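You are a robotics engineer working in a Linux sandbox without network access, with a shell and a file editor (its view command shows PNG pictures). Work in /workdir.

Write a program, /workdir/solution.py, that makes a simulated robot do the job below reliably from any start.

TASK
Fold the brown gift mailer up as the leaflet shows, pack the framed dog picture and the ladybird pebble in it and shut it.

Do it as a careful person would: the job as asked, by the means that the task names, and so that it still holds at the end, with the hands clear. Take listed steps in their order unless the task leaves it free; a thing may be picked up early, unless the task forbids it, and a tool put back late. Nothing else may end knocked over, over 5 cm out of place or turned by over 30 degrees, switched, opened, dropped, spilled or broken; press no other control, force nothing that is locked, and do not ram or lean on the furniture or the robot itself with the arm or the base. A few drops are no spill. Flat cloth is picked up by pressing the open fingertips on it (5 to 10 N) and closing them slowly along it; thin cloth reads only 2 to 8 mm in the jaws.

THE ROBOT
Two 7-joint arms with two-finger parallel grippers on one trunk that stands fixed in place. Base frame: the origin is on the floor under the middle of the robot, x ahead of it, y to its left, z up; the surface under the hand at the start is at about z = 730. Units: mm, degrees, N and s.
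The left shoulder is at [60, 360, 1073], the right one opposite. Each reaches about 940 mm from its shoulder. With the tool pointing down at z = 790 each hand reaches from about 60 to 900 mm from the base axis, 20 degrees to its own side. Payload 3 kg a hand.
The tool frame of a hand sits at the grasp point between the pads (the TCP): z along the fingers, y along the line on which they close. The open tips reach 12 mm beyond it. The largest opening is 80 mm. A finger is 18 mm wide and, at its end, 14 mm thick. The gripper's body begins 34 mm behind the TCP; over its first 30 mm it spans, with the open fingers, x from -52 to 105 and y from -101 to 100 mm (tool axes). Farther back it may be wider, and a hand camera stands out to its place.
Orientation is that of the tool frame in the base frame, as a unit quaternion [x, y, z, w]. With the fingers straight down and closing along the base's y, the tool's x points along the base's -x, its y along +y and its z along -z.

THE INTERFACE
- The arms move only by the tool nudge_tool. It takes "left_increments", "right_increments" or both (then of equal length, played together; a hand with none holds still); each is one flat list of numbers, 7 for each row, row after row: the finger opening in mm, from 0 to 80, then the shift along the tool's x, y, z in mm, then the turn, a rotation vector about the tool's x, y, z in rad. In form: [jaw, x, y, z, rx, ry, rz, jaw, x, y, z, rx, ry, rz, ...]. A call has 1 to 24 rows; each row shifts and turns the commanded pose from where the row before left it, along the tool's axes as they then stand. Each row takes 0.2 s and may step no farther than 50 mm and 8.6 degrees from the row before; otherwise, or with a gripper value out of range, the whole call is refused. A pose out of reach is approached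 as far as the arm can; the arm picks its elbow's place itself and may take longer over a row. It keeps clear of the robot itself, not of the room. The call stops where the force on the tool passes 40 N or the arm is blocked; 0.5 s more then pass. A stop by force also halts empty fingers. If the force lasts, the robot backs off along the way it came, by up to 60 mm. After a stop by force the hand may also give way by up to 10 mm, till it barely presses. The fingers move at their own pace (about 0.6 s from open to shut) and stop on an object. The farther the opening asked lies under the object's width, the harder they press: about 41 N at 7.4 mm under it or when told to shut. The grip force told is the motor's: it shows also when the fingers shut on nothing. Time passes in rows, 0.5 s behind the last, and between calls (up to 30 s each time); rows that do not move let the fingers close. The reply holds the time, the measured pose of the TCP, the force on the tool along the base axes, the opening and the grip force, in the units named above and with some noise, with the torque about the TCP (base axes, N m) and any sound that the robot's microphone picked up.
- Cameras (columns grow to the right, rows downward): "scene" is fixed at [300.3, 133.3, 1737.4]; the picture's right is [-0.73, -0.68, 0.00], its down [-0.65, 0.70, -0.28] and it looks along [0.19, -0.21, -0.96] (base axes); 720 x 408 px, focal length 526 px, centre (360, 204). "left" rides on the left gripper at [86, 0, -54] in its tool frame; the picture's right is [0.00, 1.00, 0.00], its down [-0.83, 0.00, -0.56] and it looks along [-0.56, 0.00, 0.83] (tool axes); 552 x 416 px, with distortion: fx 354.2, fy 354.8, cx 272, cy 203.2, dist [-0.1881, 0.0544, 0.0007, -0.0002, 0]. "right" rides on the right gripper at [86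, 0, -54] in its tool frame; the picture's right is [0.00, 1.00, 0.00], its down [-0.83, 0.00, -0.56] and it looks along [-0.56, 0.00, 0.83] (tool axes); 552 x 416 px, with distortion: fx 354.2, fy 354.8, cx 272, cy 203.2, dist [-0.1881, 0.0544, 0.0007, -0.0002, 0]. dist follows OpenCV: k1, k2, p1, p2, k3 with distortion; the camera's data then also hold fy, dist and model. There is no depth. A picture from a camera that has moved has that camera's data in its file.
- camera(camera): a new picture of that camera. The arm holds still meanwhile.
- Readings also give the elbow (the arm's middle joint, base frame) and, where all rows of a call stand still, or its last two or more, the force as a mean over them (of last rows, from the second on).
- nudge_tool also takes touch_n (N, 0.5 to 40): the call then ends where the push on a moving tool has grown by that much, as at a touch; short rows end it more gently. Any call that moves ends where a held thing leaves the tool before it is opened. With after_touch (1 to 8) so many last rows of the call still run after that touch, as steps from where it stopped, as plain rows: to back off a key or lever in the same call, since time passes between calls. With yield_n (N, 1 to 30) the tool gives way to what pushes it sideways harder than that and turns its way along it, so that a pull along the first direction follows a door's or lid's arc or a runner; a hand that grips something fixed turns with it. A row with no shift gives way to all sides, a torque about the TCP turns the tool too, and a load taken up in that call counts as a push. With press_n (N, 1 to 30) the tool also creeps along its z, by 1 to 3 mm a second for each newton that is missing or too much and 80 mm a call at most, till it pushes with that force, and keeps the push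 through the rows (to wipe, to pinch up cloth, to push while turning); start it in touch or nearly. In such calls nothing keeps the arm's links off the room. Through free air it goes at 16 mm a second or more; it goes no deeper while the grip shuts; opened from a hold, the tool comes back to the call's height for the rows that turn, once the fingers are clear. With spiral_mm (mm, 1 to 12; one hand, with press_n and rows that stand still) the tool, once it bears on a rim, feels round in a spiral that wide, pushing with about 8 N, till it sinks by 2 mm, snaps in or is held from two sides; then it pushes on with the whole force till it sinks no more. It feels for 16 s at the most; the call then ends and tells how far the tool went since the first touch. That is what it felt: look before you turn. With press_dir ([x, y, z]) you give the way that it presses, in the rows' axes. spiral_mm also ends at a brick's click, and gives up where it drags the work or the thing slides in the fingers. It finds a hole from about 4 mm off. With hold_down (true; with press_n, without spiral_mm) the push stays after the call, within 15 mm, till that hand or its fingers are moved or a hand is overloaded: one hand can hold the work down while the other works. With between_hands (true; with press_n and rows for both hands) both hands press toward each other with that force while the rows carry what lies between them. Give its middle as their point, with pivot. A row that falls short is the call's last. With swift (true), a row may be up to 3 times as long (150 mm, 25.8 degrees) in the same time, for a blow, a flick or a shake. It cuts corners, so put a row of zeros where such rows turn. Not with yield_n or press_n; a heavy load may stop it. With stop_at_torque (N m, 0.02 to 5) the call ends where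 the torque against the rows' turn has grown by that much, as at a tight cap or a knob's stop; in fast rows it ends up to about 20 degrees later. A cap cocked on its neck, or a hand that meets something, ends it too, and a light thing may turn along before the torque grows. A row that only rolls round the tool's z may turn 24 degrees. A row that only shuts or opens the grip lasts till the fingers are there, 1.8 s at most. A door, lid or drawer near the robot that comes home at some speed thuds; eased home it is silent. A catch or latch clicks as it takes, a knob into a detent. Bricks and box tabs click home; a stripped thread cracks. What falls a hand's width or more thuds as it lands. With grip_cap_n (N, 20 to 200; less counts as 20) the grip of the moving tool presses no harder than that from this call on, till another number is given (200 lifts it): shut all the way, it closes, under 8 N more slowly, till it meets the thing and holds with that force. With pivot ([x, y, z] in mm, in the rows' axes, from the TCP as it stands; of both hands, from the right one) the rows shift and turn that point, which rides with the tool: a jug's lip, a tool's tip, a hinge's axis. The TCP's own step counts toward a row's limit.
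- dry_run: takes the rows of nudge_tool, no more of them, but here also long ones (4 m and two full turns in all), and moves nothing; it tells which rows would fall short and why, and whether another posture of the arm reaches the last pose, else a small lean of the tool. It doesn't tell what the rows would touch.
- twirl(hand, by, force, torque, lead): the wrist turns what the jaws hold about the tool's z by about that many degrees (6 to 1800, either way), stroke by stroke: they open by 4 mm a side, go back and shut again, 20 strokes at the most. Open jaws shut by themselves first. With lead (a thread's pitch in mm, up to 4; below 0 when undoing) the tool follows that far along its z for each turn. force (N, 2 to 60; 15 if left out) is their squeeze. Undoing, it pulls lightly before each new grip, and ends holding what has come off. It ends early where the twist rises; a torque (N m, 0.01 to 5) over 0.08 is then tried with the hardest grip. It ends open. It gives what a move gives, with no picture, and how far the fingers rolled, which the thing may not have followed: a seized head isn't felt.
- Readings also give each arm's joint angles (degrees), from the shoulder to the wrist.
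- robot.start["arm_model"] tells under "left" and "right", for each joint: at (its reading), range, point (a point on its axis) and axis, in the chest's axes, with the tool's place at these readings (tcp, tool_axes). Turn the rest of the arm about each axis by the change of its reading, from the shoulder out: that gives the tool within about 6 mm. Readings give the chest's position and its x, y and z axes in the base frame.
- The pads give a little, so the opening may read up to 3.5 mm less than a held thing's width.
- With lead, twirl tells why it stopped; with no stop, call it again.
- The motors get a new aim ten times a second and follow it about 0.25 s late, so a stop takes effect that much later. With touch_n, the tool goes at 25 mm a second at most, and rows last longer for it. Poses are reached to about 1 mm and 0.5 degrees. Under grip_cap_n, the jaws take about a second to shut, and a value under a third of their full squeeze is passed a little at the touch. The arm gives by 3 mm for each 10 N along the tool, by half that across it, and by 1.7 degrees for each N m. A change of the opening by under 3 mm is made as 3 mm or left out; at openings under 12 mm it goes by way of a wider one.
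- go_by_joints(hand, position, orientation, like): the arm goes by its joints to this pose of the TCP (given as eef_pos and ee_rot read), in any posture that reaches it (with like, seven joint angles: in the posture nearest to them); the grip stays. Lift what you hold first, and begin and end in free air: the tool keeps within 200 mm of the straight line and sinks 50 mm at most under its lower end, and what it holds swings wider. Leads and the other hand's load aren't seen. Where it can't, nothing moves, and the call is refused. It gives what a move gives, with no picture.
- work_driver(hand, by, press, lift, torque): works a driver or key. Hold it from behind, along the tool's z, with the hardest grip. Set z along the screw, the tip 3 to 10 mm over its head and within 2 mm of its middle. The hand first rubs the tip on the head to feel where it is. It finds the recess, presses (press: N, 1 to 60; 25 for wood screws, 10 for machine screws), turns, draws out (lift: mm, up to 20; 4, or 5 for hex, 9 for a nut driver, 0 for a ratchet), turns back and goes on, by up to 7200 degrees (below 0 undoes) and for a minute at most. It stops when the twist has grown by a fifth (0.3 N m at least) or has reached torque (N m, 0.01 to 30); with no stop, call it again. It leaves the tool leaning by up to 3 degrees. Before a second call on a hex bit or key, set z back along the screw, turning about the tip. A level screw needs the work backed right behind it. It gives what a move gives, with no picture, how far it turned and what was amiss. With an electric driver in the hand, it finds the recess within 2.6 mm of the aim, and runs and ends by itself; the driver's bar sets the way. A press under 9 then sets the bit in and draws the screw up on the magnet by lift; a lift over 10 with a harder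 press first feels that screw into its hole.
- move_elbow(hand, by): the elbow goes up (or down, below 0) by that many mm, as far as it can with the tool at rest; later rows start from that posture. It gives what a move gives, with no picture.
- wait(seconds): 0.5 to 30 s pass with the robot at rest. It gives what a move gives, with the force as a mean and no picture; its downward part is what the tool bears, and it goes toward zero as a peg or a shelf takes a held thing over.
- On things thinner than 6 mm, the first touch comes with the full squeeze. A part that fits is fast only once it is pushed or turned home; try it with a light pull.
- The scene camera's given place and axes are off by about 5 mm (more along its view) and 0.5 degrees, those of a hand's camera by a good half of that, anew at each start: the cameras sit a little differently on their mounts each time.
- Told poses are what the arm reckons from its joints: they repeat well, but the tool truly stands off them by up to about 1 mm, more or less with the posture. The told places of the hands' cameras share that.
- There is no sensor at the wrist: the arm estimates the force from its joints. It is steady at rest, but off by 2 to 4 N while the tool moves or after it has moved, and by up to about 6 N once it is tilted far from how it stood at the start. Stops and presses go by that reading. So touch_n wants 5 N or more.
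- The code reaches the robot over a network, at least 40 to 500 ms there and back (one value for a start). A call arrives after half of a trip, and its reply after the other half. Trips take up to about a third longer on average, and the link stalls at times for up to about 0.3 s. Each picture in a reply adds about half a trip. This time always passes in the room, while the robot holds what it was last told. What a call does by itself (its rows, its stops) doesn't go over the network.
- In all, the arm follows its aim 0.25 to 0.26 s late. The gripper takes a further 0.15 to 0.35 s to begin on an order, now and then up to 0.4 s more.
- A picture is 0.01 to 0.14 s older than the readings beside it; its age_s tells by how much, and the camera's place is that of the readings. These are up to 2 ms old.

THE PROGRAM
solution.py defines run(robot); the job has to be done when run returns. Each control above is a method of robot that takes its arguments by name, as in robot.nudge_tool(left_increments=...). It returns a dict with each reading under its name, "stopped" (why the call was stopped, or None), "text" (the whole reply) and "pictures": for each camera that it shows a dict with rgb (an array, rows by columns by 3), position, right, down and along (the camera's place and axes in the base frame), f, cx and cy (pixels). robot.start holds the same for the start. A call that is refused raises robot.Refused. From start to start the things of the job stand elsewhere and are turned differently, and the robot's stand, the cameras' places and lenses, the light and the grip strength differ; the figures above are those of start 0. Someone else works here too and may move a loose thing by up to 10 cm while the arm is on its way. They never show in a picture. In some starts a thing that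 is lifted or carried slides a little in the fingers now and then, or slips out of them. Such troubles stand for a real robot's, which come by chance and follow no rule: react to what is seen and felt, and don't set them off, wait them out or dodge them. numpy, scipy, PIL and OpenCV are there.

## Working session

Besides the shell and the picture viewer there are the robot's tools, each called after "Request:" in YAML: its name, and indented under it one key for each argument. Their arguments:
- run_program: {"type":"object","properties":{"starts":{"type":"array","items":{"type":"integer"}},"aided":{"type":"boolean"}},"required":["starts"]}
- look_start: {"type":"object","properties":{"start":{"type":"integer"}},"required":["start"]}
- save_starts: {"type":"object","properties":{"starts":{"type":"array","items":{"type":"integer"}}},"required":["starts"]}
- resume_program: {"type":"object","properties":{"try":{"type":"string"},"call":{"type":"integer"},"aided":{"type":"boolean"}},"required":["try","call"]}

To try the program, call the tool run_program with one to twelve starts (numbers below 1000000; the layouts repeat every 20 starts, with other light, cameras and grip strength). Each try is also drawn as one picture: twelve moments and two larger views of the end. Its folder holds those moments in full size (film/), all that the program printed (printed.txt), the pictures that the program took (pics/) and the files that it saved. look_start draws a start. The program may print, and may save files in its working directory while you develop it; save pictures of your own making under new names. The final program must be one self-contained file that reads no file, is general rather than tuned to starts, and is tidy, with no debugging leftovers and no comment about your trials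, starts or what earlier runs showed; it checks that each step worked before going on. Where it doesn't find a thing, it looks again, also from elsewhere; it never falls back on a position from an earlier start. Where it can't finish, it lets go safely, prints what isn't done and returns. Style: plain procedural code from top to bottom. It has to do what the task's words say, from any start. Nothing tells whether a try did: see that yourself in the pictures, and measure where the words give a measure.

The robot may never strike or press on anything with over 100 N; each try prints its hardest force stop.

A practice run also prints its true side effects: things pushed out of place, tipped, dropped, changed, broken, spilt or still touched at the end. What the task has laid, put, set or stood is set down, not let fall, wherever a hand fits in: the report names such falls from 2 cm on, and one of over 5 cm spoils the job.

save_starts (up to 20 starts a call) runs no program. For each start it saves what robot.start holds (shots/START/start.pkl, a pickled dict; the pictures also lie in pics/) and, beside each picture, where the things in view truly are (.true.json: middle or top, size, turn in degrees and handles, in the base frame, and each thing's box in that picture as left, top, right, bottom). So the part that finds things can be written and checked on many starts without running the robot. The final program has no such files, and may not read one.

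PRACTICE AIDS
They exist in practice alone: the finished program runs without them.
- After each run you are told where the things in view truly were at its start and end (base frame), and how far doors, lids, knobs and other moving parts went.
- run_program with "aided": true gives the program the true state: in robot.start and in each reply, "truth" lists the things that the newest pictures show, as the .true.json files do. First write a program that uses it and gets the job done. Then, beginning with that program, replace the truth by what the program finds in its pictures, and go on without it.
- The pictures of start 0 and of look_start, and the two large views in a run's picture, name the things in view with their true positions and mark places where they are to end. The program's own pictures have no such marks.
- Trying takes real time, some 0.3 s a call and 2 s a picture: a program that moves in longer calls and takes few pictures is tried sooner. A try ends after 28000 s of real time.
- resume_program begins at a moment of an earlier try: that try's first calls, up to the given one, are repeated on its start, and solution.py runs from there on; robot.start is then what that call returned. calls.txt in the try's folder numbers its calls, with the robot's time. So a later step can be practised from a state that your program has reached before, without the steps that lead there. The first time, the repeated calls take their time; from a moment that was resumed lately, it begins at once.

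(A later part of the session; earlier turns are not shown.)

```bash
cd /workdir/dev; mkdir -p old/v10; cp a_lib.py b_see.py c_look.py d_fold.py e_side.py f_pack.py g_run.py old/v10/; cp ../solution.py old/v10/solution_081.py; sed -n 420,900p ../solution.py
```

```text
    drop *= (inside > 0.24) & (inside < 0.95) & (inside - outside > 0.17) & (outside > -0.25)
    weights = drop ** 2 * (np.abs(np.arange(drop.shape[1]) - drop.argmax(axis=1)[:, None]) <= 3)
    shift = weights @ offsets[6:-6] / (weights.sum(axis=1) + 1e-9)
    good = drop.max(axis=1) > 0.1
    share = np.sum(good & (np.abs(shift) < 1.5)) / max(np.isfinite(warmth).all(axis=1).sum(), 40)
    return (view, panels[good], places[good], (pixels + shift[:, None] * normals)[good], normals[good]), share


def trace_fold(views, name, angles):
    """Set a crease to the angle at which its panel's outline shows in the views; where it shows at none, leave it."""
    def edges(angle):
        S['folds'][name] = angle
        return sum(np.sum(find_edges(view, 3)[0][1] == list(PANELS).index(name)) for view in views)

    before, best = S['folds'][name], max(angles, key=edges)
    S['folds'][name] = best if edges(best) > 10 else before


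def fit_mailer(views, calibrate=False):
    """Refine the mailer's place and creases, and on request the cameras' mounts; returns the share of its outline that is seen."""
    folds = S['folds']
    free = [name for name, (parent, *_) in PANELS.items()
            if parent and max(folds[name], folds[parent]) > 8 and name not in S['locked'] and 'ear' not in name]
    start = np.r_[S['box'], 0, [folds[name] for name in free], np.zeros(12 * calibrate)]
    spread = np.r_[50, 50, 20, 0.5, [3] * len(free), [2.5, 2.5, 3, 0.25, 0.25, 0.25] * 2 * calibrate]

    def adopt(values):
        set_box(*values[:3])
        folds.update(zip(free, values[4:]))
        if calibrate:
            S['mount'] = dict(zip(HAND.values(), values[-12:].reshape(2, 6)))

    def misfit(values, edges):
        adopt(values)
        frames = panel_frames(S['box'], folds)
        origins, turns = (np.array([frames[name][k] for name in PANELS]) for k in (0, 1))
        gaps = [((project(view, origins[panels] + np.einsum('nij,nj->ni', turns[panels], places)) - pixels) * normals).sum(axis=1)
                for view, panels, places, pixels, normals in edges]
        gaps = np.concatenate(gaps) - values[3]
        return np.r_[np.sign(gaps) * np.sqrt(np.log1p((gaps / softness) ** 2)), (values - start) / spread]

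    values = start
    for reach, softness in ((12, 3), (8, 2), (4, 1), (3, 0.7)):
        adopt(values)
        values = least_squares(misfit, values, x_scale=spread, max_nfev=15, args=([find_edges(view, reach)[0] for view in views],)).x
    adopt(values)
    return np.mean([find_edges(view, 3)[1] for view in views])


def table_edge(views):
    """The x of the table's near edge: where the dark of the floor gives way to its light top."""
    grid = table_grid(4)[100:200, :110]
    light = np.concatenate([sample(view['light'], project(view, grid)) for view in views])
    rise = np.nan_to_num(light[:, 3:] - light[:, :-3]).clip(-1, 1).mean(axis=0)
    return grid[0, rise.argmax(), 0] + 6


# ---------------------------------------------------------------- finding the things

def patches(view, name):
    """The outlines of the patches that have the colour of the picture's frame or of the pebble's back."""
    mask = view['red'] < -0.25 if name == 'picture' else view['red'] > 0.7
    mask = cv2.morphologyEx(mask.astype(np.uint8), cv2.MORPH_CLOSE, np.ones((5, 5)))
    outlines = cv2.findContours(mask, cv2.RETR_EXTERNAL, cv2.CHAIN_APPROX_SIMPLE)[0]
    return [hull(outline[:, 0]) for outline in outlines if cv2.contourArea(outline) > 100]


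CORNERS = np.array([(x, y, w) for x in (-39, 39) for y in (-28, 28) for w in (0, 16)], float)
BALL = np.array([mix(U, mix(V, W, around), along) for along in np.linspace(61, 180, 15) for around in range(0, 360, 10)])


def coloured_part(view, name, place, floor):
    """The outline in a view of a thing's coloured part; the pebble's black head lies toward its x."""
    origin, frame = box_frame(place)
    points = CORNERS
    if name == 'pebble':
        radii = np.array([25, 19, 10])
        eye = frame.T @ (camera(view)[0] - origin) - (floor + 10) * W
        points = BALL[BALL @ unit(eye / radii) > 0.15] * radii + 10 * W
    return hull(project(view, origin + floor * W + points @ frame.T))


def fit_thing(view, name, patch, floor, starts, window=None):
    """The least mismatch between a patch and a thing that lies at this height over the table, and its place (x, y, yaw)."""
    def mismatch(place):
        shape, seen = coloured_part(view, name, place, floor), patch
        if window is not None:
            shape, seen = (cv2.intersectConvexConvex(outline, window)[1] for outline in (shape, seen))
        if shape is None or seen is None:
            return 1
        common = cv2.intersectConvexConvex(shape, seen)[0]
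        return 1 - common / (cv2.contourArea(shape) + cv2.contourArea(seen) - common)

    fits = [minimize(mismatch, start, method='Nelder-Mead', options=dict(initial_simplex=start + np.eye(4, 3) * (3, 3, 8), xatol=0.3, fatol=2e-3))
            for start in sorted(starts, key=mismatch)[:3]]
    best = min(fits, key=lambda fit: fit.fun)
    return best.fun, best.x


def find_thing(views, name, floor=0):
    """The place (x, y, yaw) of a thing that lies at this height over the table, or None."""
    def middle(view, outline):
        return np.array(cv2.minAreaRect(unproject(view, outline, floor + 9)[:, :2].astype(np.float32))[0])

    best, least = None, 0.25
    for view in views:
        for patch in patches(view, name):
            seen = middle(view, patch)
            if not (150 < seen[0] < 1000 and abs(seen[1]) < 650):
                continue
            yaws = range(0, 180 if name == 'picture' else 360, 15)
            shapes = [coloured_part(view, name, (*seen, yaw), floor) for yaw in yaws]
            if 0.5 < cv2.contourArea(patch) / cv2.contourArea(shapes[0]) < 2:
                starts = [np.r_[2 * seen - middle(view, shape), yaw] for shape, yaw in zip(shapes, yaws)]
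                mismatch, place = fit_thing(view, name, patch, floor, starts)
                if mismatch < least:
                    best, least = place, mismatch
    return best


# ---------------------------------------------------------------- looking

def lookout(s, back=0, up=0):
    """Waypoint from which a hand's camera sees the mailer from that hand's side."""
    x, y, _ = S['box']
    return tip((s * 225, back, 320 + up), down(s * U, 8), s * U, 80, box=(np.clip(x, 440, 540), np.clip(y, -50, 50), -90))


def retire(*hands):
    """Take empty hands from free air to their lookouts."""
    for s in hands:
        p, R = pose(s)
        if np.linalg.norm(p - lookout(s)[0]) > 120 or np.trace(R.T @ lookout(s)[1]) < 2.9:
            ready(s, lookout(s), 'look')
    go({s: [lookout(s)] for s in hands}, grip_cap_n=200)


def estimate():
    return dict(box=S['box'].copy(), folds=dict(S['folds']))


def match_mailer(views, scans):
    """Fit the mailer to the views, first where it should be and then anywhere; tells whether it was found."""
    box, folds = S['box'].copy(), dict(S['folds'])
    best, found = 0.42, estimate()
    for searches in (0, 2):
        S.update(box=box.copy(), folds=dict(folds))
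        for _ in range(searches):
            search_mailer(views)
        share = fit_mailer(views)
        for name, angles in scans.items():
            angle, before = scan_fold(views, name, angles), estimate()
            if abs(angle - S['folds'][name]) > 7:
                S['folds'][name] = angle
                other = fit_mailer(views)
                if other > share + 0.005:
                    share = other
                else:
                    S.update(before)
        if share > best:
            best, found = share, estimate()
        if best > 0.6:
            break
    S.update(found)
    return best > 0.42


def locate(hands=(1, -1), scans=None):
    """Measure the mailer's place, and the creases in scans among their possible angles, with the cameras of these hands."""
    retire(*hands)
    for back, up in ((0, 0), (90, 40), (-40, 80)):
        if up:
            go({s: [lookout(s, back, up)] for s in hands})
        views = [photo(s) for s in hands]
        if match_mailer(views, scans or {}):
            return views
    raise Trouble('the mailer is not to be seen in the shape that it should have')


def confirm(s):
    """Look with the free hand s whether the mailer still lies where the other is about to work on it."""
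    before = estimate()
    retire(s)
    match_mailer([photo(s)], {})
    require(np.abs(S['box'] - before['box']).max() < 8, 'the mailer has been moved')
    S.update(before)


def check_fold(name, expected, least, hands=(1, -1), angles=range(0, 121, 6)):
    S['folds'][name] = expected
    locate(hands, {name: angles})
    require(S['folds'][name] > least, 'the %s panel stands at only %.0f degrees' % (name, S['folds'][name]))


def survey():
    """Find the flat mailer, the table's edge and the things; two turns of each hand also tell how its camera sits."""
    for x, w in ((410, 290), (500, 360), (390, 400)):
        go({s: [tip((s * 170, 0, w), -W, -V, 80, box=(x, 0, -90))] for s in HAND})
        views = [photo(s) for s in HAND]
        go({s: [lookout(s, 30, w - 290)] for s in HAND})
        views += [photo(s) for s in HAND]
        search_mailer(views)
        if fit_mailer(views, calibrate=True) > 0.6:
            S.update(edge=table_edge(views), things={name: find_thing(views, name) for name in THINGS})
            return
    raise Trouble('the flat mailer is not to be seen')


def seek(name):
    """Look for a thing over both halves of the table."""
    for x, out, w in ((430, 280, 300), (520, 170, 300), (400, 380, 260), (560, 330, 240)):
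        go({s: [shifted(s, (0, 0, max(0, w - tip_place(s)[2]))), tip((s * out, 0, w), -W, -V, 80, box=(x, 0, -90))] for s in HAND})
        S['things'][name] = find_thing([photo(s) for s in HAND], name)
        if S['things'][name] is not None:
            return retire(*HAND)
    raise Trouble('the %s is not to be seen' % name)


# ---------------------------------------------------------------- carrying the things

def on_thing(s, name, place, w, jaw, pace=45):
    """Waypoint with the jaws across a thing that lies at this place."""
    camera_side = U * np.sign(turn(W, place[2] + 90)[:, 0] @ mix(-V, s * U, 35))
    return tip(THINGS[name]['offset'] * camera_side + w * W, -W, camera_side, jaw, pace, box=place)


def carrier(name):
    if S['things'][name] is None:
        seek(name)
    return 1 if S['things'][name][1] < 0 else -1


def holds(s, name):
    return abs(opening(s) - THINGS[name]['width']) < 5


def pick(name):
    """Grip a thing across its width and lift it a little; returns the hand that holds it and the place where it lay."""
    for _ in range(4):
        s, place = carrier(name), S['things'][name]
        go({s: [on_thing(s, name, place, 130, 80), on_thing(s, name, place, 85, 80, 25)]})
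        seen = S['things'][name] = find_thing([photo(s)], name)
        if seen is not None and np.linalg.norm(seen[:2] - place[:2]) < 15:
            break
    else:
        raise Trouble('the %s is not where it was seen' % name)
    S['things'][name] = None
    go({s: [on_thing(s, name, seen, 40, 80, 20)]})
    rest(s)
    go({s: [on_thing(s, name, seen, 4.5, 80, 5)]}, touch_n=12)
    go({s: [shifted(s, jaw=0)]})
    S['lifted'][s] = pose(s)[0][2]
    go({s: [shifted(s), shifted(s, 14 * W, 7)]}, carrying=True)
    require(holds(s, name), 'the %s is not gripped squarely' % name)
    return s, seen


def put_down(s, name, place):
    """Set a held thing on the table, and see where it lies."""
    go({s: [on_thing(s, name, place, 18, 0, 15)]}, carrying=True)
    feel(s, [on_thing(s, name, place, 4.5, 0, 3)])
    S['lifted'].clear()
    go({s: [shifted(s, jaw=80)] * 4 + [on_thing(s, name, place, 85, 80, 25)]})
    S['things'][name] = find_thing([photo(s)], name)
    retire(s)


def slide_in_hand(s, name):
    """How far toward the lid a thing has slid in a hand whose camera faces the lid; the round pebble shows that by its width."""
    require(holds(s, name), 'the %s does not sit well in the fingers' % name)
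    if name == 'pebble':
        return 0
    view = photo(s)
    origin, frame = box_frame()
    due = tip_place(s) + THINGS[name]['offset'] * V - 4.5 * W
    start = np.r_[(origin + frame @ due)[:2], S['box'][2] + 90]
    window = np.float32([(40, 35), (620, 35), (620, 445), (40, 445)])
    patch = max(patches(view, name), key=cv2.contourArea, default=window)
    mismatch, place = fit_thing(view, name, patch, due[2], [start], window)
    require(mismatch < 0.3, 'the %s hangs askew in the fingers' % name)
    return (to_box(np.r_[place[:2], TABLE]) - due)[1]


def free_place(s, name):
    """A place far out on the hand's side of the table that is clear of the blank and of the other thing."""
    origin, frame = box_frame()
    taken = np.vstack([*slabs(S['box'], S['folds']), *[origin + frame @ (u, -175, 0) for u in (-50, 50)]])[:, :2]
    taken = np.vstack([taken, *[place[:2] for other, place in S['things'].items() if other != name and place is not None]])
    places = [np.array([S['edge'] + back, -s * out, 0]) for out in (395, 430) for back in (180, 230, 130)]
    return max(places, key=lambda place: min(np.linalg.norm(taken - place[:2], axis=1).min(), 95))


def set_aside(name):
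    """Move a thing out of the room that the folding needs."""
    carrier(name)
    if abs(S['things'][name][1]) > 375:
        return
    s, _ = pick(name)
    put_down(s, name, free_place(s, name))
    require(S['things'][name] is not None and abs(S['things'][name][1]) > 375, 'the %s is not where it was put' % name)


# ---------------------------------------------------------------- the front and back walls

def land(point, z, x, jaw):
    """Waypoints that bring both fingertips down onto flat card."""
    R = axes(z, x)
    low = (8 * np.sign(-R[2, 0]) if abs(R[2, 0]) > 0.05 else 0, 0)
    return [tip(point + w * W, z, x, jaw, pace, low) for w, pace in ((90, 45), (12, 25), (6, 6), (0, 2))]


def front_hand():
    """The hand that is best placed for the front wall, and the end of that wall which lies toward it."""
    skew = wrap(S['box'][2] + 90)
    s = int(np.sign(skew)) if abs(skew) > 25 else 1 if S['box'][1] > 0 else -1
    return s, s if abs(skew) < 90 else -s


def on_base(s, end):
    """Waypoints onto the base, the wrist leaning away from the front wall and toward its own side."""
    u, v, _ = V + box_frame()[1].T @ (1.0, -0.9 * s, 0)
    lean = unit([u * (u * end > 0), v, 0])
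    return land((end * 42, 24, 0), down(lean, 35), -lean, 70)


def lift_front(s, end):
    """Push against the edge of the flat front wall and raise it by the finger's friction."""
    def finger(reach, w, pace, lean=-2):
        return against((end * 50, -51.5 - reach, w), -V, down(-V, lean), end * U, 60, pace, V)

    go({s: [finger(29, 60, 45), finger(29, 14, 20)]})
    rest(s)
    go({s: [finger(29, 6, 4), finger(29, 0, 1.5)]})
    floor = lag(s)[2] - 3
    require(-2.6 < floor < 3, 'the front wall is not felt under the finger')
    go({s: [finger(29, floor + 8, 5), finger(67, floor + 8, 14), finger(67, floor + 3, 3),
            finger(65, floor + 0.7, 1.5), finger(59, floor + 0.2, 1.5)]})
    way = []
    for a in (0, 0, 0, 0, 1, 3, 7, *range(12, 73, 5)):
        w = 59 * np.sin(np.radians(a))
        lean, depth = np.interp(w, [15, 40], [-2, 12]), np.interp(a, [48, 72], [0, 10])
        reach = 59 * np.cos(np.radians(a)) - np.interp(a, [0, 24], [0, 2]) - depth * np.sin(np.radians(lean))
        way.append(finger(reach, floor - 0.3 + w - depth, 23, lean))
    go({s: way}, press_n=12, press_dir=(S['aim'][s][1].T @ box_frame()[1] @ V).tolist())
    rest(s)


def fold_front():
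    """Crease the front wall well past upright while the other hand holds the base down."""
    locate(scans={'front': range(0, 91, 6)})
    start = S['folds']['front']
    if start > 58:
        return
    s, end = front_hand()
    hold = on_base(-s, -end)
    go({-s: [above(hold[0], 60 * W)] + hold})
    bear_down(-s, 26)
    confirm(s)
    go({s: [against((end * 50, -95, 110), -V, -W, end * U, 60, 45, V)]})
    hinge, z = np.array([end * 50, -51.5, 1.5]), down(-V, 12)
    if start < 20:
        lift_front(s, end)
    else:
        way = sweep(hinge, -V, W, 53, np.linspace(start - 8, 80, 6), z, end * U, 60, V)
        go({s: [above(way[0], (0, -25, 60)), above(way[0], -25 * V, 20)] + way})
    go({s: sweep(hinge, -V, W, 48, (90, 100, 110, 120, 128, 134), z, end * U, 60, V)})
    pause(12)
    go({s: [shifted(s, (0, -20, 25), 12), shifted(s, (0, -45, 50), 20), shifted(s, (end * 50, -45, 130))]})
    retire(s)
    go({-s: [shifted(-s, 15 * W, 6), hold[0]]})
    check_fold('front', 75, 58)


def pinch(end, jaw=0, pace=45, up=0, lean=0, back=0):
    """Waypoint with the jaws astride the upright front wall, which is raised by up and leans forward."""
    z = down(-V, lean)
    return tip(end * 40 * U + (back - 51.5) * V + (1.5 + up) * W - 22.5 * z, z, end * U, jaw, pace)


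def on_wall(end, shut, pace=45, up=0):
    """Waypoint with the jaws astride the wall by which the mailer is moved: a locked side, or else the front."""
    if S['locked']:
        return tip((end * 80, -22, 40 + up), -W, -V, 0 if shut else 40, pace)
    return pinch(end, 0 if shut else 60, pace, up, 8, -5 * (up > 10))


def holds_card(s):
    return 1.2 < opening(s) < 11


def grab_wall(s, end):
    go({s: [on_wall(end, False, 45, 130), on_wall(end, False, 30, 50)]})
    confirm(-s)
    rest(s)
    go({s: [on_wall(end, False, 15, 11), on_wall(end, False, 15), on_wall(end, True)]})
    go({s: [shifted(s)]})
    require(holds_card(s), 'the wall is not between the fingers')


def work_place():
    """Where the mailer is in easy reach; the flat blank lies so that the wrist at its far end clears what stands at the back."""
    x = max(440, S['edge'] + 80)
    return np.array([x, 0, -90] if S['folds']['back'] > 50 else [min(x, S['edge'] + 140), 0, -80])


def place_mailer(aside=0, slack=1):
    """Draw the mailer to the work place, or this far to the left of it."""
    for _ in range(5):
        start = S['box'].copy()
        change = work_place() + aside * V - start
        change[2] = wrap(change[2])
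        if np.abs(change[:2]).max() < 10 * slack and abs(change[2]) < 3 * slack:
            return
        strokes = np.ceil(abs(change[2]) / 75)
        change[2] /= max(strokes, 1)
        s, end = front_hand()
        if S['locked']:
            s = end = 1 if 'right outer' in S['locked'] and start[1] < 0 else -1
        grab_wall(s, end)
        way = []
        for part in np.linspace(0, 1, 9):
            set_box(*start + part * change)
            way.append(on_wall(end, True, 12, 1))
        go({s: way + [on_wall(end, True)] + [on_wall(end, False)] * 4 + [on_wall(end, False, 20, 50), on_wall(end, False, 45, 130)]})
        locate(scans={} if S['locked'] else {'front': range(60, 91, 5)})
    raise Trouble('the mailer does not stay at the work place')


def on_tuck(s, crease, a, jaw=0, pace=50, aside=0):
    """Waypoint with the jaws astride the side of the tuck flap, the lid rising at a degrees from the back crease."""
    along = mix(V, W, min(a, 105))
    z = -mix(s * U, along, 20)
    ahead = mix(V, W, min(a, 105) + 90) * (jaw / 2 if a > 105 else 0)
    return tip(crease + 180 * mix(V, W, a) + ahead + s * 59 * U + (12 - aside) * z, z, -along, jaw, pace)


def behind_lid(s, a, radius, pace=20):
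    """Waypoint with the shut fingers behind the lid, this far from the back crease."""
    return sweep(s * 35 * U + 51.5 * V + 1.5 * W, V, W, radius, [a], down(V, np.interp(a, [100, 135], [0, 15])), -V, 0, U, pace)[0]


def hold_side(s):
    """Hold the mailer down by a flat side panel; returns the waypoints that leave it."""
    hold = land((s * 180, 0, 0), -W, s * U, 60)
    ready(s, above(hold[0], 20 * W), 'top')
    go({s: hold})
    bear_down(s, 22)
    return [shifted(s, 15 * W, 6), hold[0]]


def raise_back(s=-1):
    """Lift the blank so that the hand s can take the tuck flap, and raise the back wall with the lid as a lever."""
    locate(scans={'back': range(0, 91, 6)})
    if S['folds']['back'] > 66:
        return
    place_mailer()
    front, back = -51.5 * V + 1.5 * W, 51.5 * V + 1.5 * W
    tilts = np.linspace(-19, 22, 16)
    grips = np.linspace((0, 211 - max(0, S['box'][0] - 410), 156), (0, 211, 107.5), 16)
    creases = [grip - 180 * mix(V, W, t) for grip, t in zip(grips, tilts)]
    edges = [crease - 103 * mix(V, W, t) - front for crease, t in zip(creases, tilts)]
    carry = [pinch(-s, 0, 50, edge[2], lean, edge[1]) for edge, lean in zip(edges, np.linspace(25, 12, 16))]
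    grab_wall(-s, -s)
    ready(s, above(on_tuck(s, creases[0], tilts[0], 80, 45, 90), 50 * W), 'tuck')
    go({s: [on_tuck(s, creases[0], tilts[0], 80, 45, 70)]})
    S['lifted'][-s] = pose(-s)[0][2]
    go({-s: [carry[0][:3] + (15,)]}, carrying=True)
    pause(1)
    go({s: [on_tuck(s, creases[0], tilts[0], 80, 15), on_tuck(s, creases[0], tilts[0])]})
    go({s: [shifted(s)]})
    require(holds_card(s) and holds_card(-s), 'the blank is not held by its front wall and its tuck flap')
    go({-s: carry[1:] + [pinch(-s, 60, lean=12)], s: [on_tuck(s, crease, t) for crease, t in zip(creases[1:], tilts[1:])]})
    S['lifted'].clear()

    z = down(-V, 10)
    tilts = np.linspace(22, 0, 10)
    hold = [tip(front - s * 45 * U + 46 * mix(V, W, t) + 1.5 * W, z, -V, 70, 50, (8, 0)) for t in tilts]
    creases = [front + 103 * mix(V, W, t) for t in tilts]
    go({-s: [pinch(-s, 60, 20, 80, 12), tip((-s * 45, -9, 100), z, -V, 70), tip((-s * 45, -9, 30), z, -V, 70, 15)]})
    go({-s: hold, s: [on_tuck(s, crease, np.degrees(np.arcsin((107.5 - crease[2]) / 180))) for crease in creases]})
    bear_down(-s, 22)
```

Request:
run_program:
  starts: [242,245,248,249,252,253,254,258,259,241]

```text
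start 242: the program ran to its end; ended at 137 s after 79 calls; force stops 0; side effects: gift picture is still touched; picture: runs/081_start242/film.png
truly, at the start (base frame, mm): brown gift mailer middle [400.0, 139.0, 731.0], turned -90.0 degrees; framed dog picture middle [509.0, -187.0, 738.0], turned 154.0 degrees; brown gift mailer inside top [404.0, 139.0, 733.0], turned -90.0 degrees; ladybird pebble middle [505.0, 360.0, 740.0], turned -99.0 degrees; teal painting smock middle [699.0, -267.0, 754.0], its own corners (two of the hem, then the upper outer ends) [[712.0, -171.0, 735.0], [787.0, -353.0, 733.0], [724.0, -310.0, 738.0], [644.0, -272.0, 733.0]], the middle of its top edge [765.0, -243.0, 731.0], 20% lying open; brown gift mailer right lid wing middle [560.0, 44.0, 731.0], turned to 0.0 degrees (shut 90.0, open 0.0); yellow painted t-shirt middle [696.0, 460.0, 762.0], its own corners (two of the hem, then the upper outer ends) [[617.0, 455.0, 731.0], [689.0, 464.0, 731.0], [745.0, 361.0, 731.0], [641.0, 536.0, 731.0]], the middle of its top edge [780.0, 437.0, 735.0], 20% lying open; mailer leaflet middle [786.0, 110.0, 863.0], turned -87.0 degrees; brown gift mailer right back ear middle [479.0, 36.0, 731.0], turned to 0.0 degrees (shut 90.0, open 0.0); brown gift mailer right inner wall middle [399.0, -39.0, 731.0], turned to -0.0 degrees (shut 90.0, open 0.0); brown gift mailer left inner wall middle [402.0, 316.0, 731.0], turned to -0.0 degrees (shut 90.0, open 0.0); brown gift mailer right wall top middle [399.0, -7.0, 731.0], turned to -0.0 degrees (shut 90.0, open 0.0); brown gift mailer tuck flap middle [636.0, 137.0, 731.0], turned to -0.0 degrees (shut 90.0, open 0.0); brown gift mailer left wall top middle [401.0, 284.0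, 731.0], turned to -0.0 degrees (shut 90.0, open 0.0); brown gift mailer lid middle [561.0, 137.0, 731.0], turned to -0.0 degrees (shut 90.0, open 0.0); brown gift mailer left back ear middle [481.0, 240.0, 731.0], turned to 0.0 degrees (shut 90.0, open 0.0)
truly, at the end (base frame, mm): brown gift mailer middle [400.0, 139.0, 731.0], turned -90.0 degrees; framed dog picture middle [567.0, -331.0, 1095.0], turned -180.0 degrees; brown gift mailer inside top [404.0, 139.0, 733.0], turned -90.0 degrees; ladybird pebble middle [505.0, 360.0, 740.0], turned -99.0 degrees; teal painting smock middle [699.0, -267.0, 754.0], its own corners (two of the hem, then the upper outer ends) [[712.0, -171.0, 735.0], [787.0, -353.0, 733.0], [724.0, -310.0, 738.0], [644.0, -272.0, 733.0]], the middle of its top edge [765.0, -243.0, 731.0], 20% lying open; brown gift mailer left lid wing middle [562.0, 231.0, 731.0], turned to 0.0 degrees (shut 90.0, open 0.0); yellow painted t-shirt middle [696.0, 460.0, 762.0], its own corners (two of the hem, then the upper outer ends) [[617.0, 455.0, 731.0], [689.0, 464.0, 731.0], [745.0, 361.0, 731.0], [641.0, 536.0, 731.0]], the middle of its top edge [780.0, 437.0, 735.0], 20% lying open; brown gift mailer left back ear middle [481.0, 240.0, 731.0], turned to 0.0 degrees (shut 90.0, open 0.0); brown gift mailer left inner wall middle [402.0, 316.0, 731.0], turned to -0.0 degrees (shut 90.0, open 0.0); brown gift mailer left wall top middle [401.0, 284.0, 731.0], turned to -0.0 degrees (shut 90.0, open 0.0); brown gift mailer left outer wall middle [401.0, 252.0, 731.0], turned to -0.0 degrees (shut 90.0, open 0.0); brown gift mailer lid middle [561.0, 137.0, 731.0], turned to -0.0 degrees (shut 90.0, open 0.0); mailer leaflet middle [786.0,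 110.0, 863.0], turned -87.0 degrees; brown gift mailer back wall middle [481.0, 138.0, 731.0], turned to -0.0 degrees (shut 90.0, open 0.0); brown gift mailer tuck flap middle [636.0, 137.0, 731.0], turned to -0.0 degrees (shut 90.0, open 0.0)
truly, parts that move: brown gift mailer right lid wing turns from 90 (shut) to 0 (open) degrees: 0 at the start, 0 to 0 on the way, 0 at the end; brown gift mailer right back ear turns from 90 (shut) to 0 (open) degrees: 0 at the start, 0 to 0 on the way, 0 at the end; brown gift mailer right inner wall turns from 90 (shut) to 0 (open) degrees: -0 at the start, -0 to -0 on the way, -0 at the end; brown gift mailer left inner wall turns from 90 (shut) to 0 (open) degrees: -0 at the start, -0 to -0 on the way, -0 at the end; brown gift mailer right wall top turns from 90 (shut) to 0 (open) degrees: -0 at the start, -0 to -0 on the way, -0 at the end; brown gift mailer tuck flap turns from 90 (shut) to 0 (open) degrees: -0 at the start, -0 to -0 on the way, -0 at the end; brown gift mailer left wall top turns from 90 (shut) to 0 (open) degrees: -0 at the start, -0 to -0 on the way, -0 at the end; brown gift mailer lid turns from 90 (shut) to 0 (open) degrees: -0 at the start, -0 to -0 on the way, -0 at the end
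Could not move the picture aside: stopped in row 3 (right hand): the held thing left the tool; the commanded pose is now the measured one
Could not move the picture aside: the picture is not to be seen
Could not move the picture aside: the picture is not to be seen
Could not move the picture aside: the picture is not to be seen
Could not move the picture aside: the picture is not to be seen
Not done: move the picture aside, move the pebble aside, fold the front wall, raise the back wall, crease the back wall, fold the right ears, fold the left ears, lock the left side, lock the right side, pack the picture, pack the pebble, fold the tuck flap, fold the right wing, fold the left wing, shut the lid

start 245: the program ran to its end; ended at 886 s after 396 calls; force stops 0; side effects: none; picture: runs/081_start245/film.png
truly, at the start (base frame, mm): brown gift mailer middle [438.0, 61.0, 731.0], turned -102.0 degrees; framed dog picture middle [524.0, -303.0, 738.0], turned -18.0 degrees; brown gift mailer inside top [442.0, 60.0, 733.0], turned -102.0 degrees; ladybird pebble middle [514.0, 339.0, 740.0], turned -74.0 degrees; brown gift mailer right back ear middle [495.0, -56.0, 731.0], turned to 0.0 degrees (shut 90.0, open 0.0); brown gift mailer left inner wall middle [475.0, 235.0, 731.0], turned to -0.0 degrees (shut 90.0, open 0.0); brown gift mailer right inner wall middle [401.0, -113.0, 731.0], turned to -0.0 degrees (shut 90.0, open 0.0); brown gift mailer left wall top middle [469.0, 204.0, 731.0], turned to -0.0 degrees (shut 90.0, open 0.0); brown gift mailer right lid wing middle [576.0, -64.0, 731.0], turned to 0.0 degrees (shut 90.0, open 0.0); brown gift mailer right wall top middle [408.0, -82.0, 731.0], turned to -0.0 degrees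 (shut 90.0, open 0.0); brown gift mailer right outer wall middle [415.0, -50.0, 731.0], turned to -0.0 degrees (shut 90.0, open 0.0); brown gift mailer left outer wall middle [462.0, 171.0, 731.0], turned to -0.0 degrees (shut 90.0, open 0.0); brown gift mailer left back ear middle [537.0, 144.0, 731.0], turned to 0.0 degrees (shut 90.0, open 0.0); brown gift mailer left front ear middle [382.0, 178.0, 731.0], turned to -0.0 degrees (shut 90.0, open 0.0); brown gift mailer back wall middle [518.0, 44.0, 731.0], turned to -0.0 degrees (shut 90.0, open 0.0); brown gift mailer lid middle [595.0, 27.0, 731.0], turned to -0.0 degrees (shut 90.0, open 0.0)
truly, at the end (base frame, mm): brown gift mailer middle [439.0, 1.0, 731.0], turned -90.0 degrees; brown gift mailer left wall top middle [439.0, 81.0, 791.0], turned to 89.0 degrees (shut 90.0, open 0.0); brown gift mailer right wall top middle [439.0, -79.0, 791.0], turned to 89.4 degrees (shut 90.0, open 0.0); brown gift mailer right lid wing middle [440.0, -70.0, 768.0], turned to 94.6 degrees (shut 90.0, open 0.0); brown gift mailer left lid wing middle [440.0, 70.0, 768.0], turned to 96.1 degrees (shut 90.0, open 0.0); brown gift mailer left outer wall middle [439.0, 84.0, 761.0], turned to 89.5 degrees (shut 90.0, open 0.0); brown gift mailer right outer wall middle [439.0, -83.0, 761.0], turned to 89.5 degrees (shut 90.0, open 0.0); brown gift mailer left inner wall middle [439.0, 77.0, 762.0], turned to 90.3 degrees (shut 90.0, open 0.0); brown gift mailer right inner wall middle [439.0, -76.0, 762.0], turned to 89.9 degrees (shut 90.0, open 0.0); brown gift mailer lid middle [439.0, 1.0, 789.0], turned to 90.3 degrees (shut 90.0, open 0.0); brown gift mailer tuck flap middle [390.0, 1.0, 763.0], turned to 89.3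 degrees (shut 90.0, open 0.0); brown gift mailer back wall middle [490.0, 1.0, 761.0], turned to 90.8 degrees (shut 90.0, open 0.0); brown gift mailer front wall middle [387.0, 1.0, 761.0], turned to 89.6 degrees (shut 90.0, open 0.0); teal painting smock middle [699.0, -317.0, 754.0], its own corners (two of the hem, then the upper outer ends) [[712.0, -221.0, 735.0], [787.0, -403.0, 733.0], [723.0, -360.0, 738.0], [644.0, -323.0, 733.0]], the middle of its top edge [765.0, -293.0, 731.0], 20% lying open; yellow painted t-shirt middle [696.0, 409.0, 762.0], its own corners (two of the hem, then the upper outer ends) [[617.0, 405.0, 731.0], [689.0, 413.0, 731.0], [745.0, 311.0, 731.0], [641.0, 486.0, 731.0]], the middle of its top edge [780.0, 387.0, 735.0], 20% lying open
truly, parts that move: brown gift mailer right back ear turns from 90 (shut) to 0 (open) degrees: 0 at the start, -17 to 160.4 on the way, 89.4 at the end; brown gift mailer left inner wall turns from 90 (shut) to 0 (open) degrees: -0 at the start, -0 to 103.1 on the way, 90.3 at the end; brown gift mailer right inner wall turns from 90 (shut) to 0 (open) degrees: -0 at the start, -0 to 105.8 on the way, 89.9 at the end; brown gift mailer left wall top turns from 90 (shut) to 0 (open) degrees: -0 at the start, -0 to 98.7 on the way, 89 at the end; brown gift mailer right lid wing turns from 90 (shut) to 0 (open) degrees: 0 at the start, -9.4 to 163.6 on the way, 94.6 at the end; brown gift mailer right wall top turns from 90 (shut) to 0 (open) degrees: -0 at the start, -0.5 to 99.3 on the way, 89.4 at the end; brown gift mailer right outer wall turns from 90 (shut) to 0 (open) degrees: -0 at the start, -1.7 to 90.4 on the way, 89.5 at the end; brown gift mailer left outer wall turns from 90 (shut) to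 0 (open) degrees: -0 at the start, -0 to 90.5 on the way, 89.5 at the end
The mailer is folded, packed and shut.

start 248: the program ran to its end; ended at 909 s after 399 calls; force stops 0; side effects: none; picture: runs/081_start248/film.png
truly, at the start (base frame, mm): brown gift mailer middle [432.0, 39.0, 731.0], turned -32.0 degrees; framed dog picture middle [472.0, -279.0, 738.0], turned -119.0 degrees; brown gift mailer inside top [434.0, 42.0, 733.0], turned -32.0 degrees; ladybird pebble middle [493.0, 337.0, 740.0], turned -86.0 degrees; brown gift mailer tuck flap middle [556.0, 240.0, 731.0], turned to -0.0 degrees (shut 90.0, open 0.0); brown gift mailer lid middle [516.0, 176.0, 731.0], turned to -0.0 degrees (shut 90.0, open 0.0); brown gift mailer left lid wing middle [437.0, 225.0, 731.0], turned to 0.0 degrees (shut 90.0, open 0.0); brown gift mailer right lid wing middle [596.0, 127.0, 731.0], turned to 0.0 degrees (shut 90.0, open 0.0); brown gift mailer back wall middle [475.0, 108.0, 731.0], turned to -0.0 degrees (shut 90.0, open 0.0); brown gift mailer left back ear middle [386.0, 160.0, 731.0], turned to 0.0 degrees (shut 90.0, open 0.0); brown gift mailer right back ear middle [561.0, 53.0, 731.0], turned to 0.0 degrees (shut 90.0, open 0.0); yellow painted t-shirt middle [696.0, 410.0, 762.0], its own corners (two of the hem, then the upper outer ends) [[617.0, 405.0, 731.0], [689.0, 414.0, 731.0], [745.0, 311.0, 731.0], [641.0, 486.0, 731.0]], the middle of its top edge [780.0, 387.0, 735.0], 20% lying open; brown gift mailer right inner wall middle [583.0, -54.0, 731.0], turned to -0.0 degrees (shut 90.0, open 0.0); brown gift mailer right front ear middle [478.0, -82.0, 731.0], turned to -0.0 degrees (shut 90.0, open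 0.0); teal painting smock middle [699.0, -317.0, 754.0], its own corners (two of the hem, then the upper outer ends) [[712.0, -221.0, 735.0], [787.0, -403.0, 733.0], [724.0, -360.0, 738.0], [644.0, -322.0, 733.0]], the middle of its top edge [765.0, -293.0, 731.0], 20% lying open; brown gift mailer right wall top middle [556.0, -37.0, 731.0], turned to -0.0 degrees (shut 90.0, open 0.0)
truly, at the end (base frame, mm): brown gift mailer left wall top middle [439.0, 83.0, 791.0], turned to 89.6 degrees (shut 90.0, open 0.0); brown gift mailer right wall top middle [443.0, -78.0, 790.0], turned to 90.6 degrees (shut 90.0, open 0.0); brown gift mailer left lid wing middle [440.0, 73.0, 768.0], turned to 94.5 degrees (shut 90.0, open 0.0); brown gift mailer left outer wall middle [439.0, 86.0, 761.0], turned to 89.5 degrees (shut 90.0, open 0.0); brown gift mailer right outer wall middle [444.0, -81.0, 761.0], turned to 89.5 degrees (shut 90.0, open 0.0); brown gift mailer right lid wing middle [444.0, -68.0, 768.0], turned to 95.4 degrees (shut 90.0, open 0.0); brown gift mailer left inner wall middle [439.0, 79.0, 762.0], turned to 89.7 degrees (shut 90.0, open 0.0); brown gift mailer right inner wall middle [443.0, -74.0, 762.0], turned to 88.7 degrees (shut 90.0, open 0.0); brown gift mailer lid middle [442.0, 2.0, 789.0], turned to 90.4 degrees (shut 90.0, open 0.0); brown gift mailer back wall middle [492.0, 4.0, 761.0], turned to 90.8 degrees (shut 90.0, open 0.0); brown gift mailer front wall middle [389.0, 1.0, 761.0], turned to 89.4 degrees (shut 90.0, open 0.0); teal painting smock middle [699.0, -317.0, 754.0], its own corners (two of the hem, then the upper outer ends) [[712.0, -221.0, 735.0], [787.0, -403.0, 733.0], [724.0, -360.0, 738.0], [644.0, -322.0, 733.0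]], the middle of its top edge [765.0, -293.0, 731.0], 20% lying open; yellow painted t-shirt middle [696.0, 410.0, 762.0], its own corners (two of the hem, then the upper outer ends) [[617.0, 405.0, 731.0], [689.0, 414.0, 731.0], [745.0, 311.0, 731.0], [641.0, 486.0, 731.0]], the middle of its top edge [780.0, 387.0, 735.0], 20% lying open
truly, parts that move: brown gift mailer tuck flap turns from 90 (shut) to 0 (open) degrees: -0 at the start, -3.9 to 106.5 on the way, 89.2 at the end; brown gift mailer lid turns from 90 (shut) to 0 (open) degrees: -0 at the start, -0 to 90.4 on the way, 90.4 at the end; brown gift mailer left lid wing turns from 90 (shut) to 0 (open) degrees: 0 at the start, 0 to 168.5 on the way, 94.5 at the end; brown gift mailer right lid wing turns from 90 (shut) to 0 (open) degrees: 0 at the start, -6.5 to 164 on the way, 95.4 at the end; brown gift mailer back wall turns from 90 (shut) to 0 (open) degrees: -0 at the start, -0.4 to 145.4 on the way, 90.8 at the end; brown gift mailer left back ear turns from 90 (shut) to 0 (open) degrees: 0 at the start, -20.8 to 159.3 on the way, 89.4 at the end; brown gift mailer right back ear turns from 90 (shut) to 0 (open) degrees: 0 at the start, -20.8 to 161.7 on the way, 89.4 at the end; brown gift mailer right inner wall turns from 90 (shut) to 0 (open) degrees: -0 at the start, -0 to 106.1 on the way, 88.7 at the end
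The mailer is folded, packed and shut.

start 249: the program ran to its end; ended at 1018 s after 456 calls; force stops 0; side effects: none; picture: runs/081_start249/film.png
truly, at the start (base frame, mm): brown gift mailer middle [376.0, 27.0, 731.0], turned -112.0 degrees; framed dog picture middle [491.0, -339.0, 738.0], turned -28.0 degrees; brown gift mailer inside top [380.0, 25.0, 733.0], turned -112.0 degrees; ladybird pebble middle [512.0, 239.0, 740.0], turned -124.0 degrees; mailer leaflet middle [798.0, -84.0, 863.0], turned -95.0 degrees; teal painting smock middle [699.0, -417.0, 754.0], its own corners (two of the hem, then the upper outer ends) [[712.0, -321.0, 735.0], [788.0, -503.0, 733.0], [724.0, -460.0, 738.0], [644.0, -422.0, 733.0]], the middle of its top edge [765.0, -393.0, 731.0], 20% lying open; brown gift mailer left inner wall middle [443.0, 191.0, 731.0], turned to -0.0 degrees (shut 90.0, open 0.0); brown gift mailer left wall top middle [431.0, 162.0, 731.0], turned to -0.0 degrees (shut 90.0, open 0.0); brown gift mailer tuck flap middle [595.0, -62.0, 731.0], turned to -0.0 degrees (shut 90.0, open 0.0); brown gift mailer right lid wing middle [490.0, -120.0, 731.0], turned to 0.0 degrees (shut 90.0, open 0.0); brown gift mailer left outer wall middle [418.0, 131.0, 731.0], turned to -0.0 degrees (shut 90.0, open 0.0); brown gift mailer left back ear middle [488.0, 92.0, 731.0], turned to 0.0 degrees (shut 90.0, open 0.0); brown gift mailer left front ear middle [341.0, 151.0, 731.0], turned to -0.0 degrees (shut 90.0, open 0.0); brown gift mailer lid middle [525.0, -33.0, 731.0], turned to -0.0 degrees (shut 90.0, open 0.0); brown gift mailer left lid wing middle [560.0, 53.0, 731.0], turned to 0.0 degrees (shut 90.0, open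 0.0); yellow painted t-shirt middle [696.0, 310.0, 762.0], its own corners (two of the hem, then the upper outer ends) [[617.0, 305.0, 731.0], [689.0, 314.0, 731.0], [745.0, 211.0, 731.0], [641.0, 386.0, 731.0]], the middle of its top edge [780.0, 287.0, 735.0], 20% lying open
truly, at the end (base frame, mm): brown gift mailer middle [439.0, -3.0, 731.0], turned -88.0 degrees; brown gift mailer right wall top middle [441.0, -83.0, 791.0], turned to 89.7 degrees (shut 90.0, open 0.0); brown gift mailer left wall top middle [436.0, 78.0, 791.0], turned to 89.4 degrees (shut 90.0, open 0.0); brown gift mailer right outer wall middle [442.0, -86.0, 761.0], turned to 89.5 degrees (shut 90.0, open 0.0); brown gift mailer right lid wing middle [442.0, -72.0, 768.0], turned to 96.7 degrees (shut 90.0, open 0.0); brown gift mailer right inner wall middle [441.0, -79.0, 762.0], turned to 89.6 degrees (shut 90.0, open 0.0); brown gift mailer left lid wing middle [438.0, 67.0, 768.0], turned to 95.0 degrees (shut 90.0, open 0.0); brown gift mailer left outer wall middle [436.0, 81.0, 761.0], turned to 89.5 degrees (shut 90.0, open 0.0); brown gift mailer left inner wall middle [437.0, 74.0, 762.0], turned to 89.9 degrees (shut 90.0, open 0.0); brown gift mailer lid middle [440.0, -3.0, 789.0], turned to 90.3 degrees (shut 90.0, open 0.0); brown gift mailer tuck flap middle [390.0, -4.0, 762.0], turned to 89.3 degrees (shut 90.0, open 0.0); brown gift mailer front wall middle [387.0, -4.0, 761.0], turned to 89.5 degrees (shut 90.0, open 0.0); brown gift mailer back wall middle [490.0, -1.0, 761.0], turned to 90.9 degrees (shut 90.0, open 0.0); yellow painted t-shirt middle [696.0, 310.0, 762.0], its own corners (two of the hem, then the upper outer ends) [[617.0, 305.0, 731.0], [689.0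, 314.0, 731.0], [745.0, 211.0, 731.0], [641.0, 386.0, 731.0]], the middle of its top edge [780.0, 287.0, 735.0], 20% lying open; teal painting smock middle [699.0, -417.0, 754.0], its own corners (two of the hem, then the upper outer ends) [[712.0, -321.0, 735.0], [788.0, -503.0, 733.0], [724.0, -460.0, 738.0], [644.0, -422.0, 733.0]], the middle of its top edge [765.0, -393.0, 731.0], 20% lying open
truly, parts that move: brown gift mailer left inner wall turns from 90 (shut) to 0 (open) degrees: -0 at the start, -0 to 107.6 on the way, 89.9 at the end; brown gift mailer left wall top turns from 90 (shut) to 0 (open) degrees: -0 at the start, -0 to 98.6 on the way, 89.4 at the end; brown gift mailer tuck flap turns from 90 (shut) to 0 (open) degrees: -0 at the start, -3.8 to 108.3 on the way, 89.3 at the end; brown gift mailer right lid wing turns from 90 (shut) to 0 (open) degrees: 0 at the start, -11.1 to 166.7 on the way, 96.7 at the end; brown gift mailer left outer wall turns from 90 (shut) to 0 (open) degrees: -0 at the start, -0 to 90.4 on the way, 89.5 at the end; brown gift mailer left back ear turns from 90 (shut) to 0 (open) degrees: 0 at the start, -16.4 to 161.6 on the way, 89.4 at the end; brown gift mailer left front ear turns from 90 (shut) to 0 (open) degrees: -0 at the start, -0 to 163.9 on the way, 89.4 at the end; brown gift mailer lid turns from 90 (shut) to 0 (open) degrees: -0 at the start, -0 to 90.3 on the way, 90.3 at the end
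Could not pack the pebble: the pebble is not gripped squarely
Could not pack the pebble: stopped in row 5 (left hand): the held thing left the tool; the commanded pose is now the measured one
The mailer is folded, packed and shut.

start 252: the program ran to its end; ended at 873 s after 424 calls; force stops 0; side effects: none; picture: runs/081_start252/film.png
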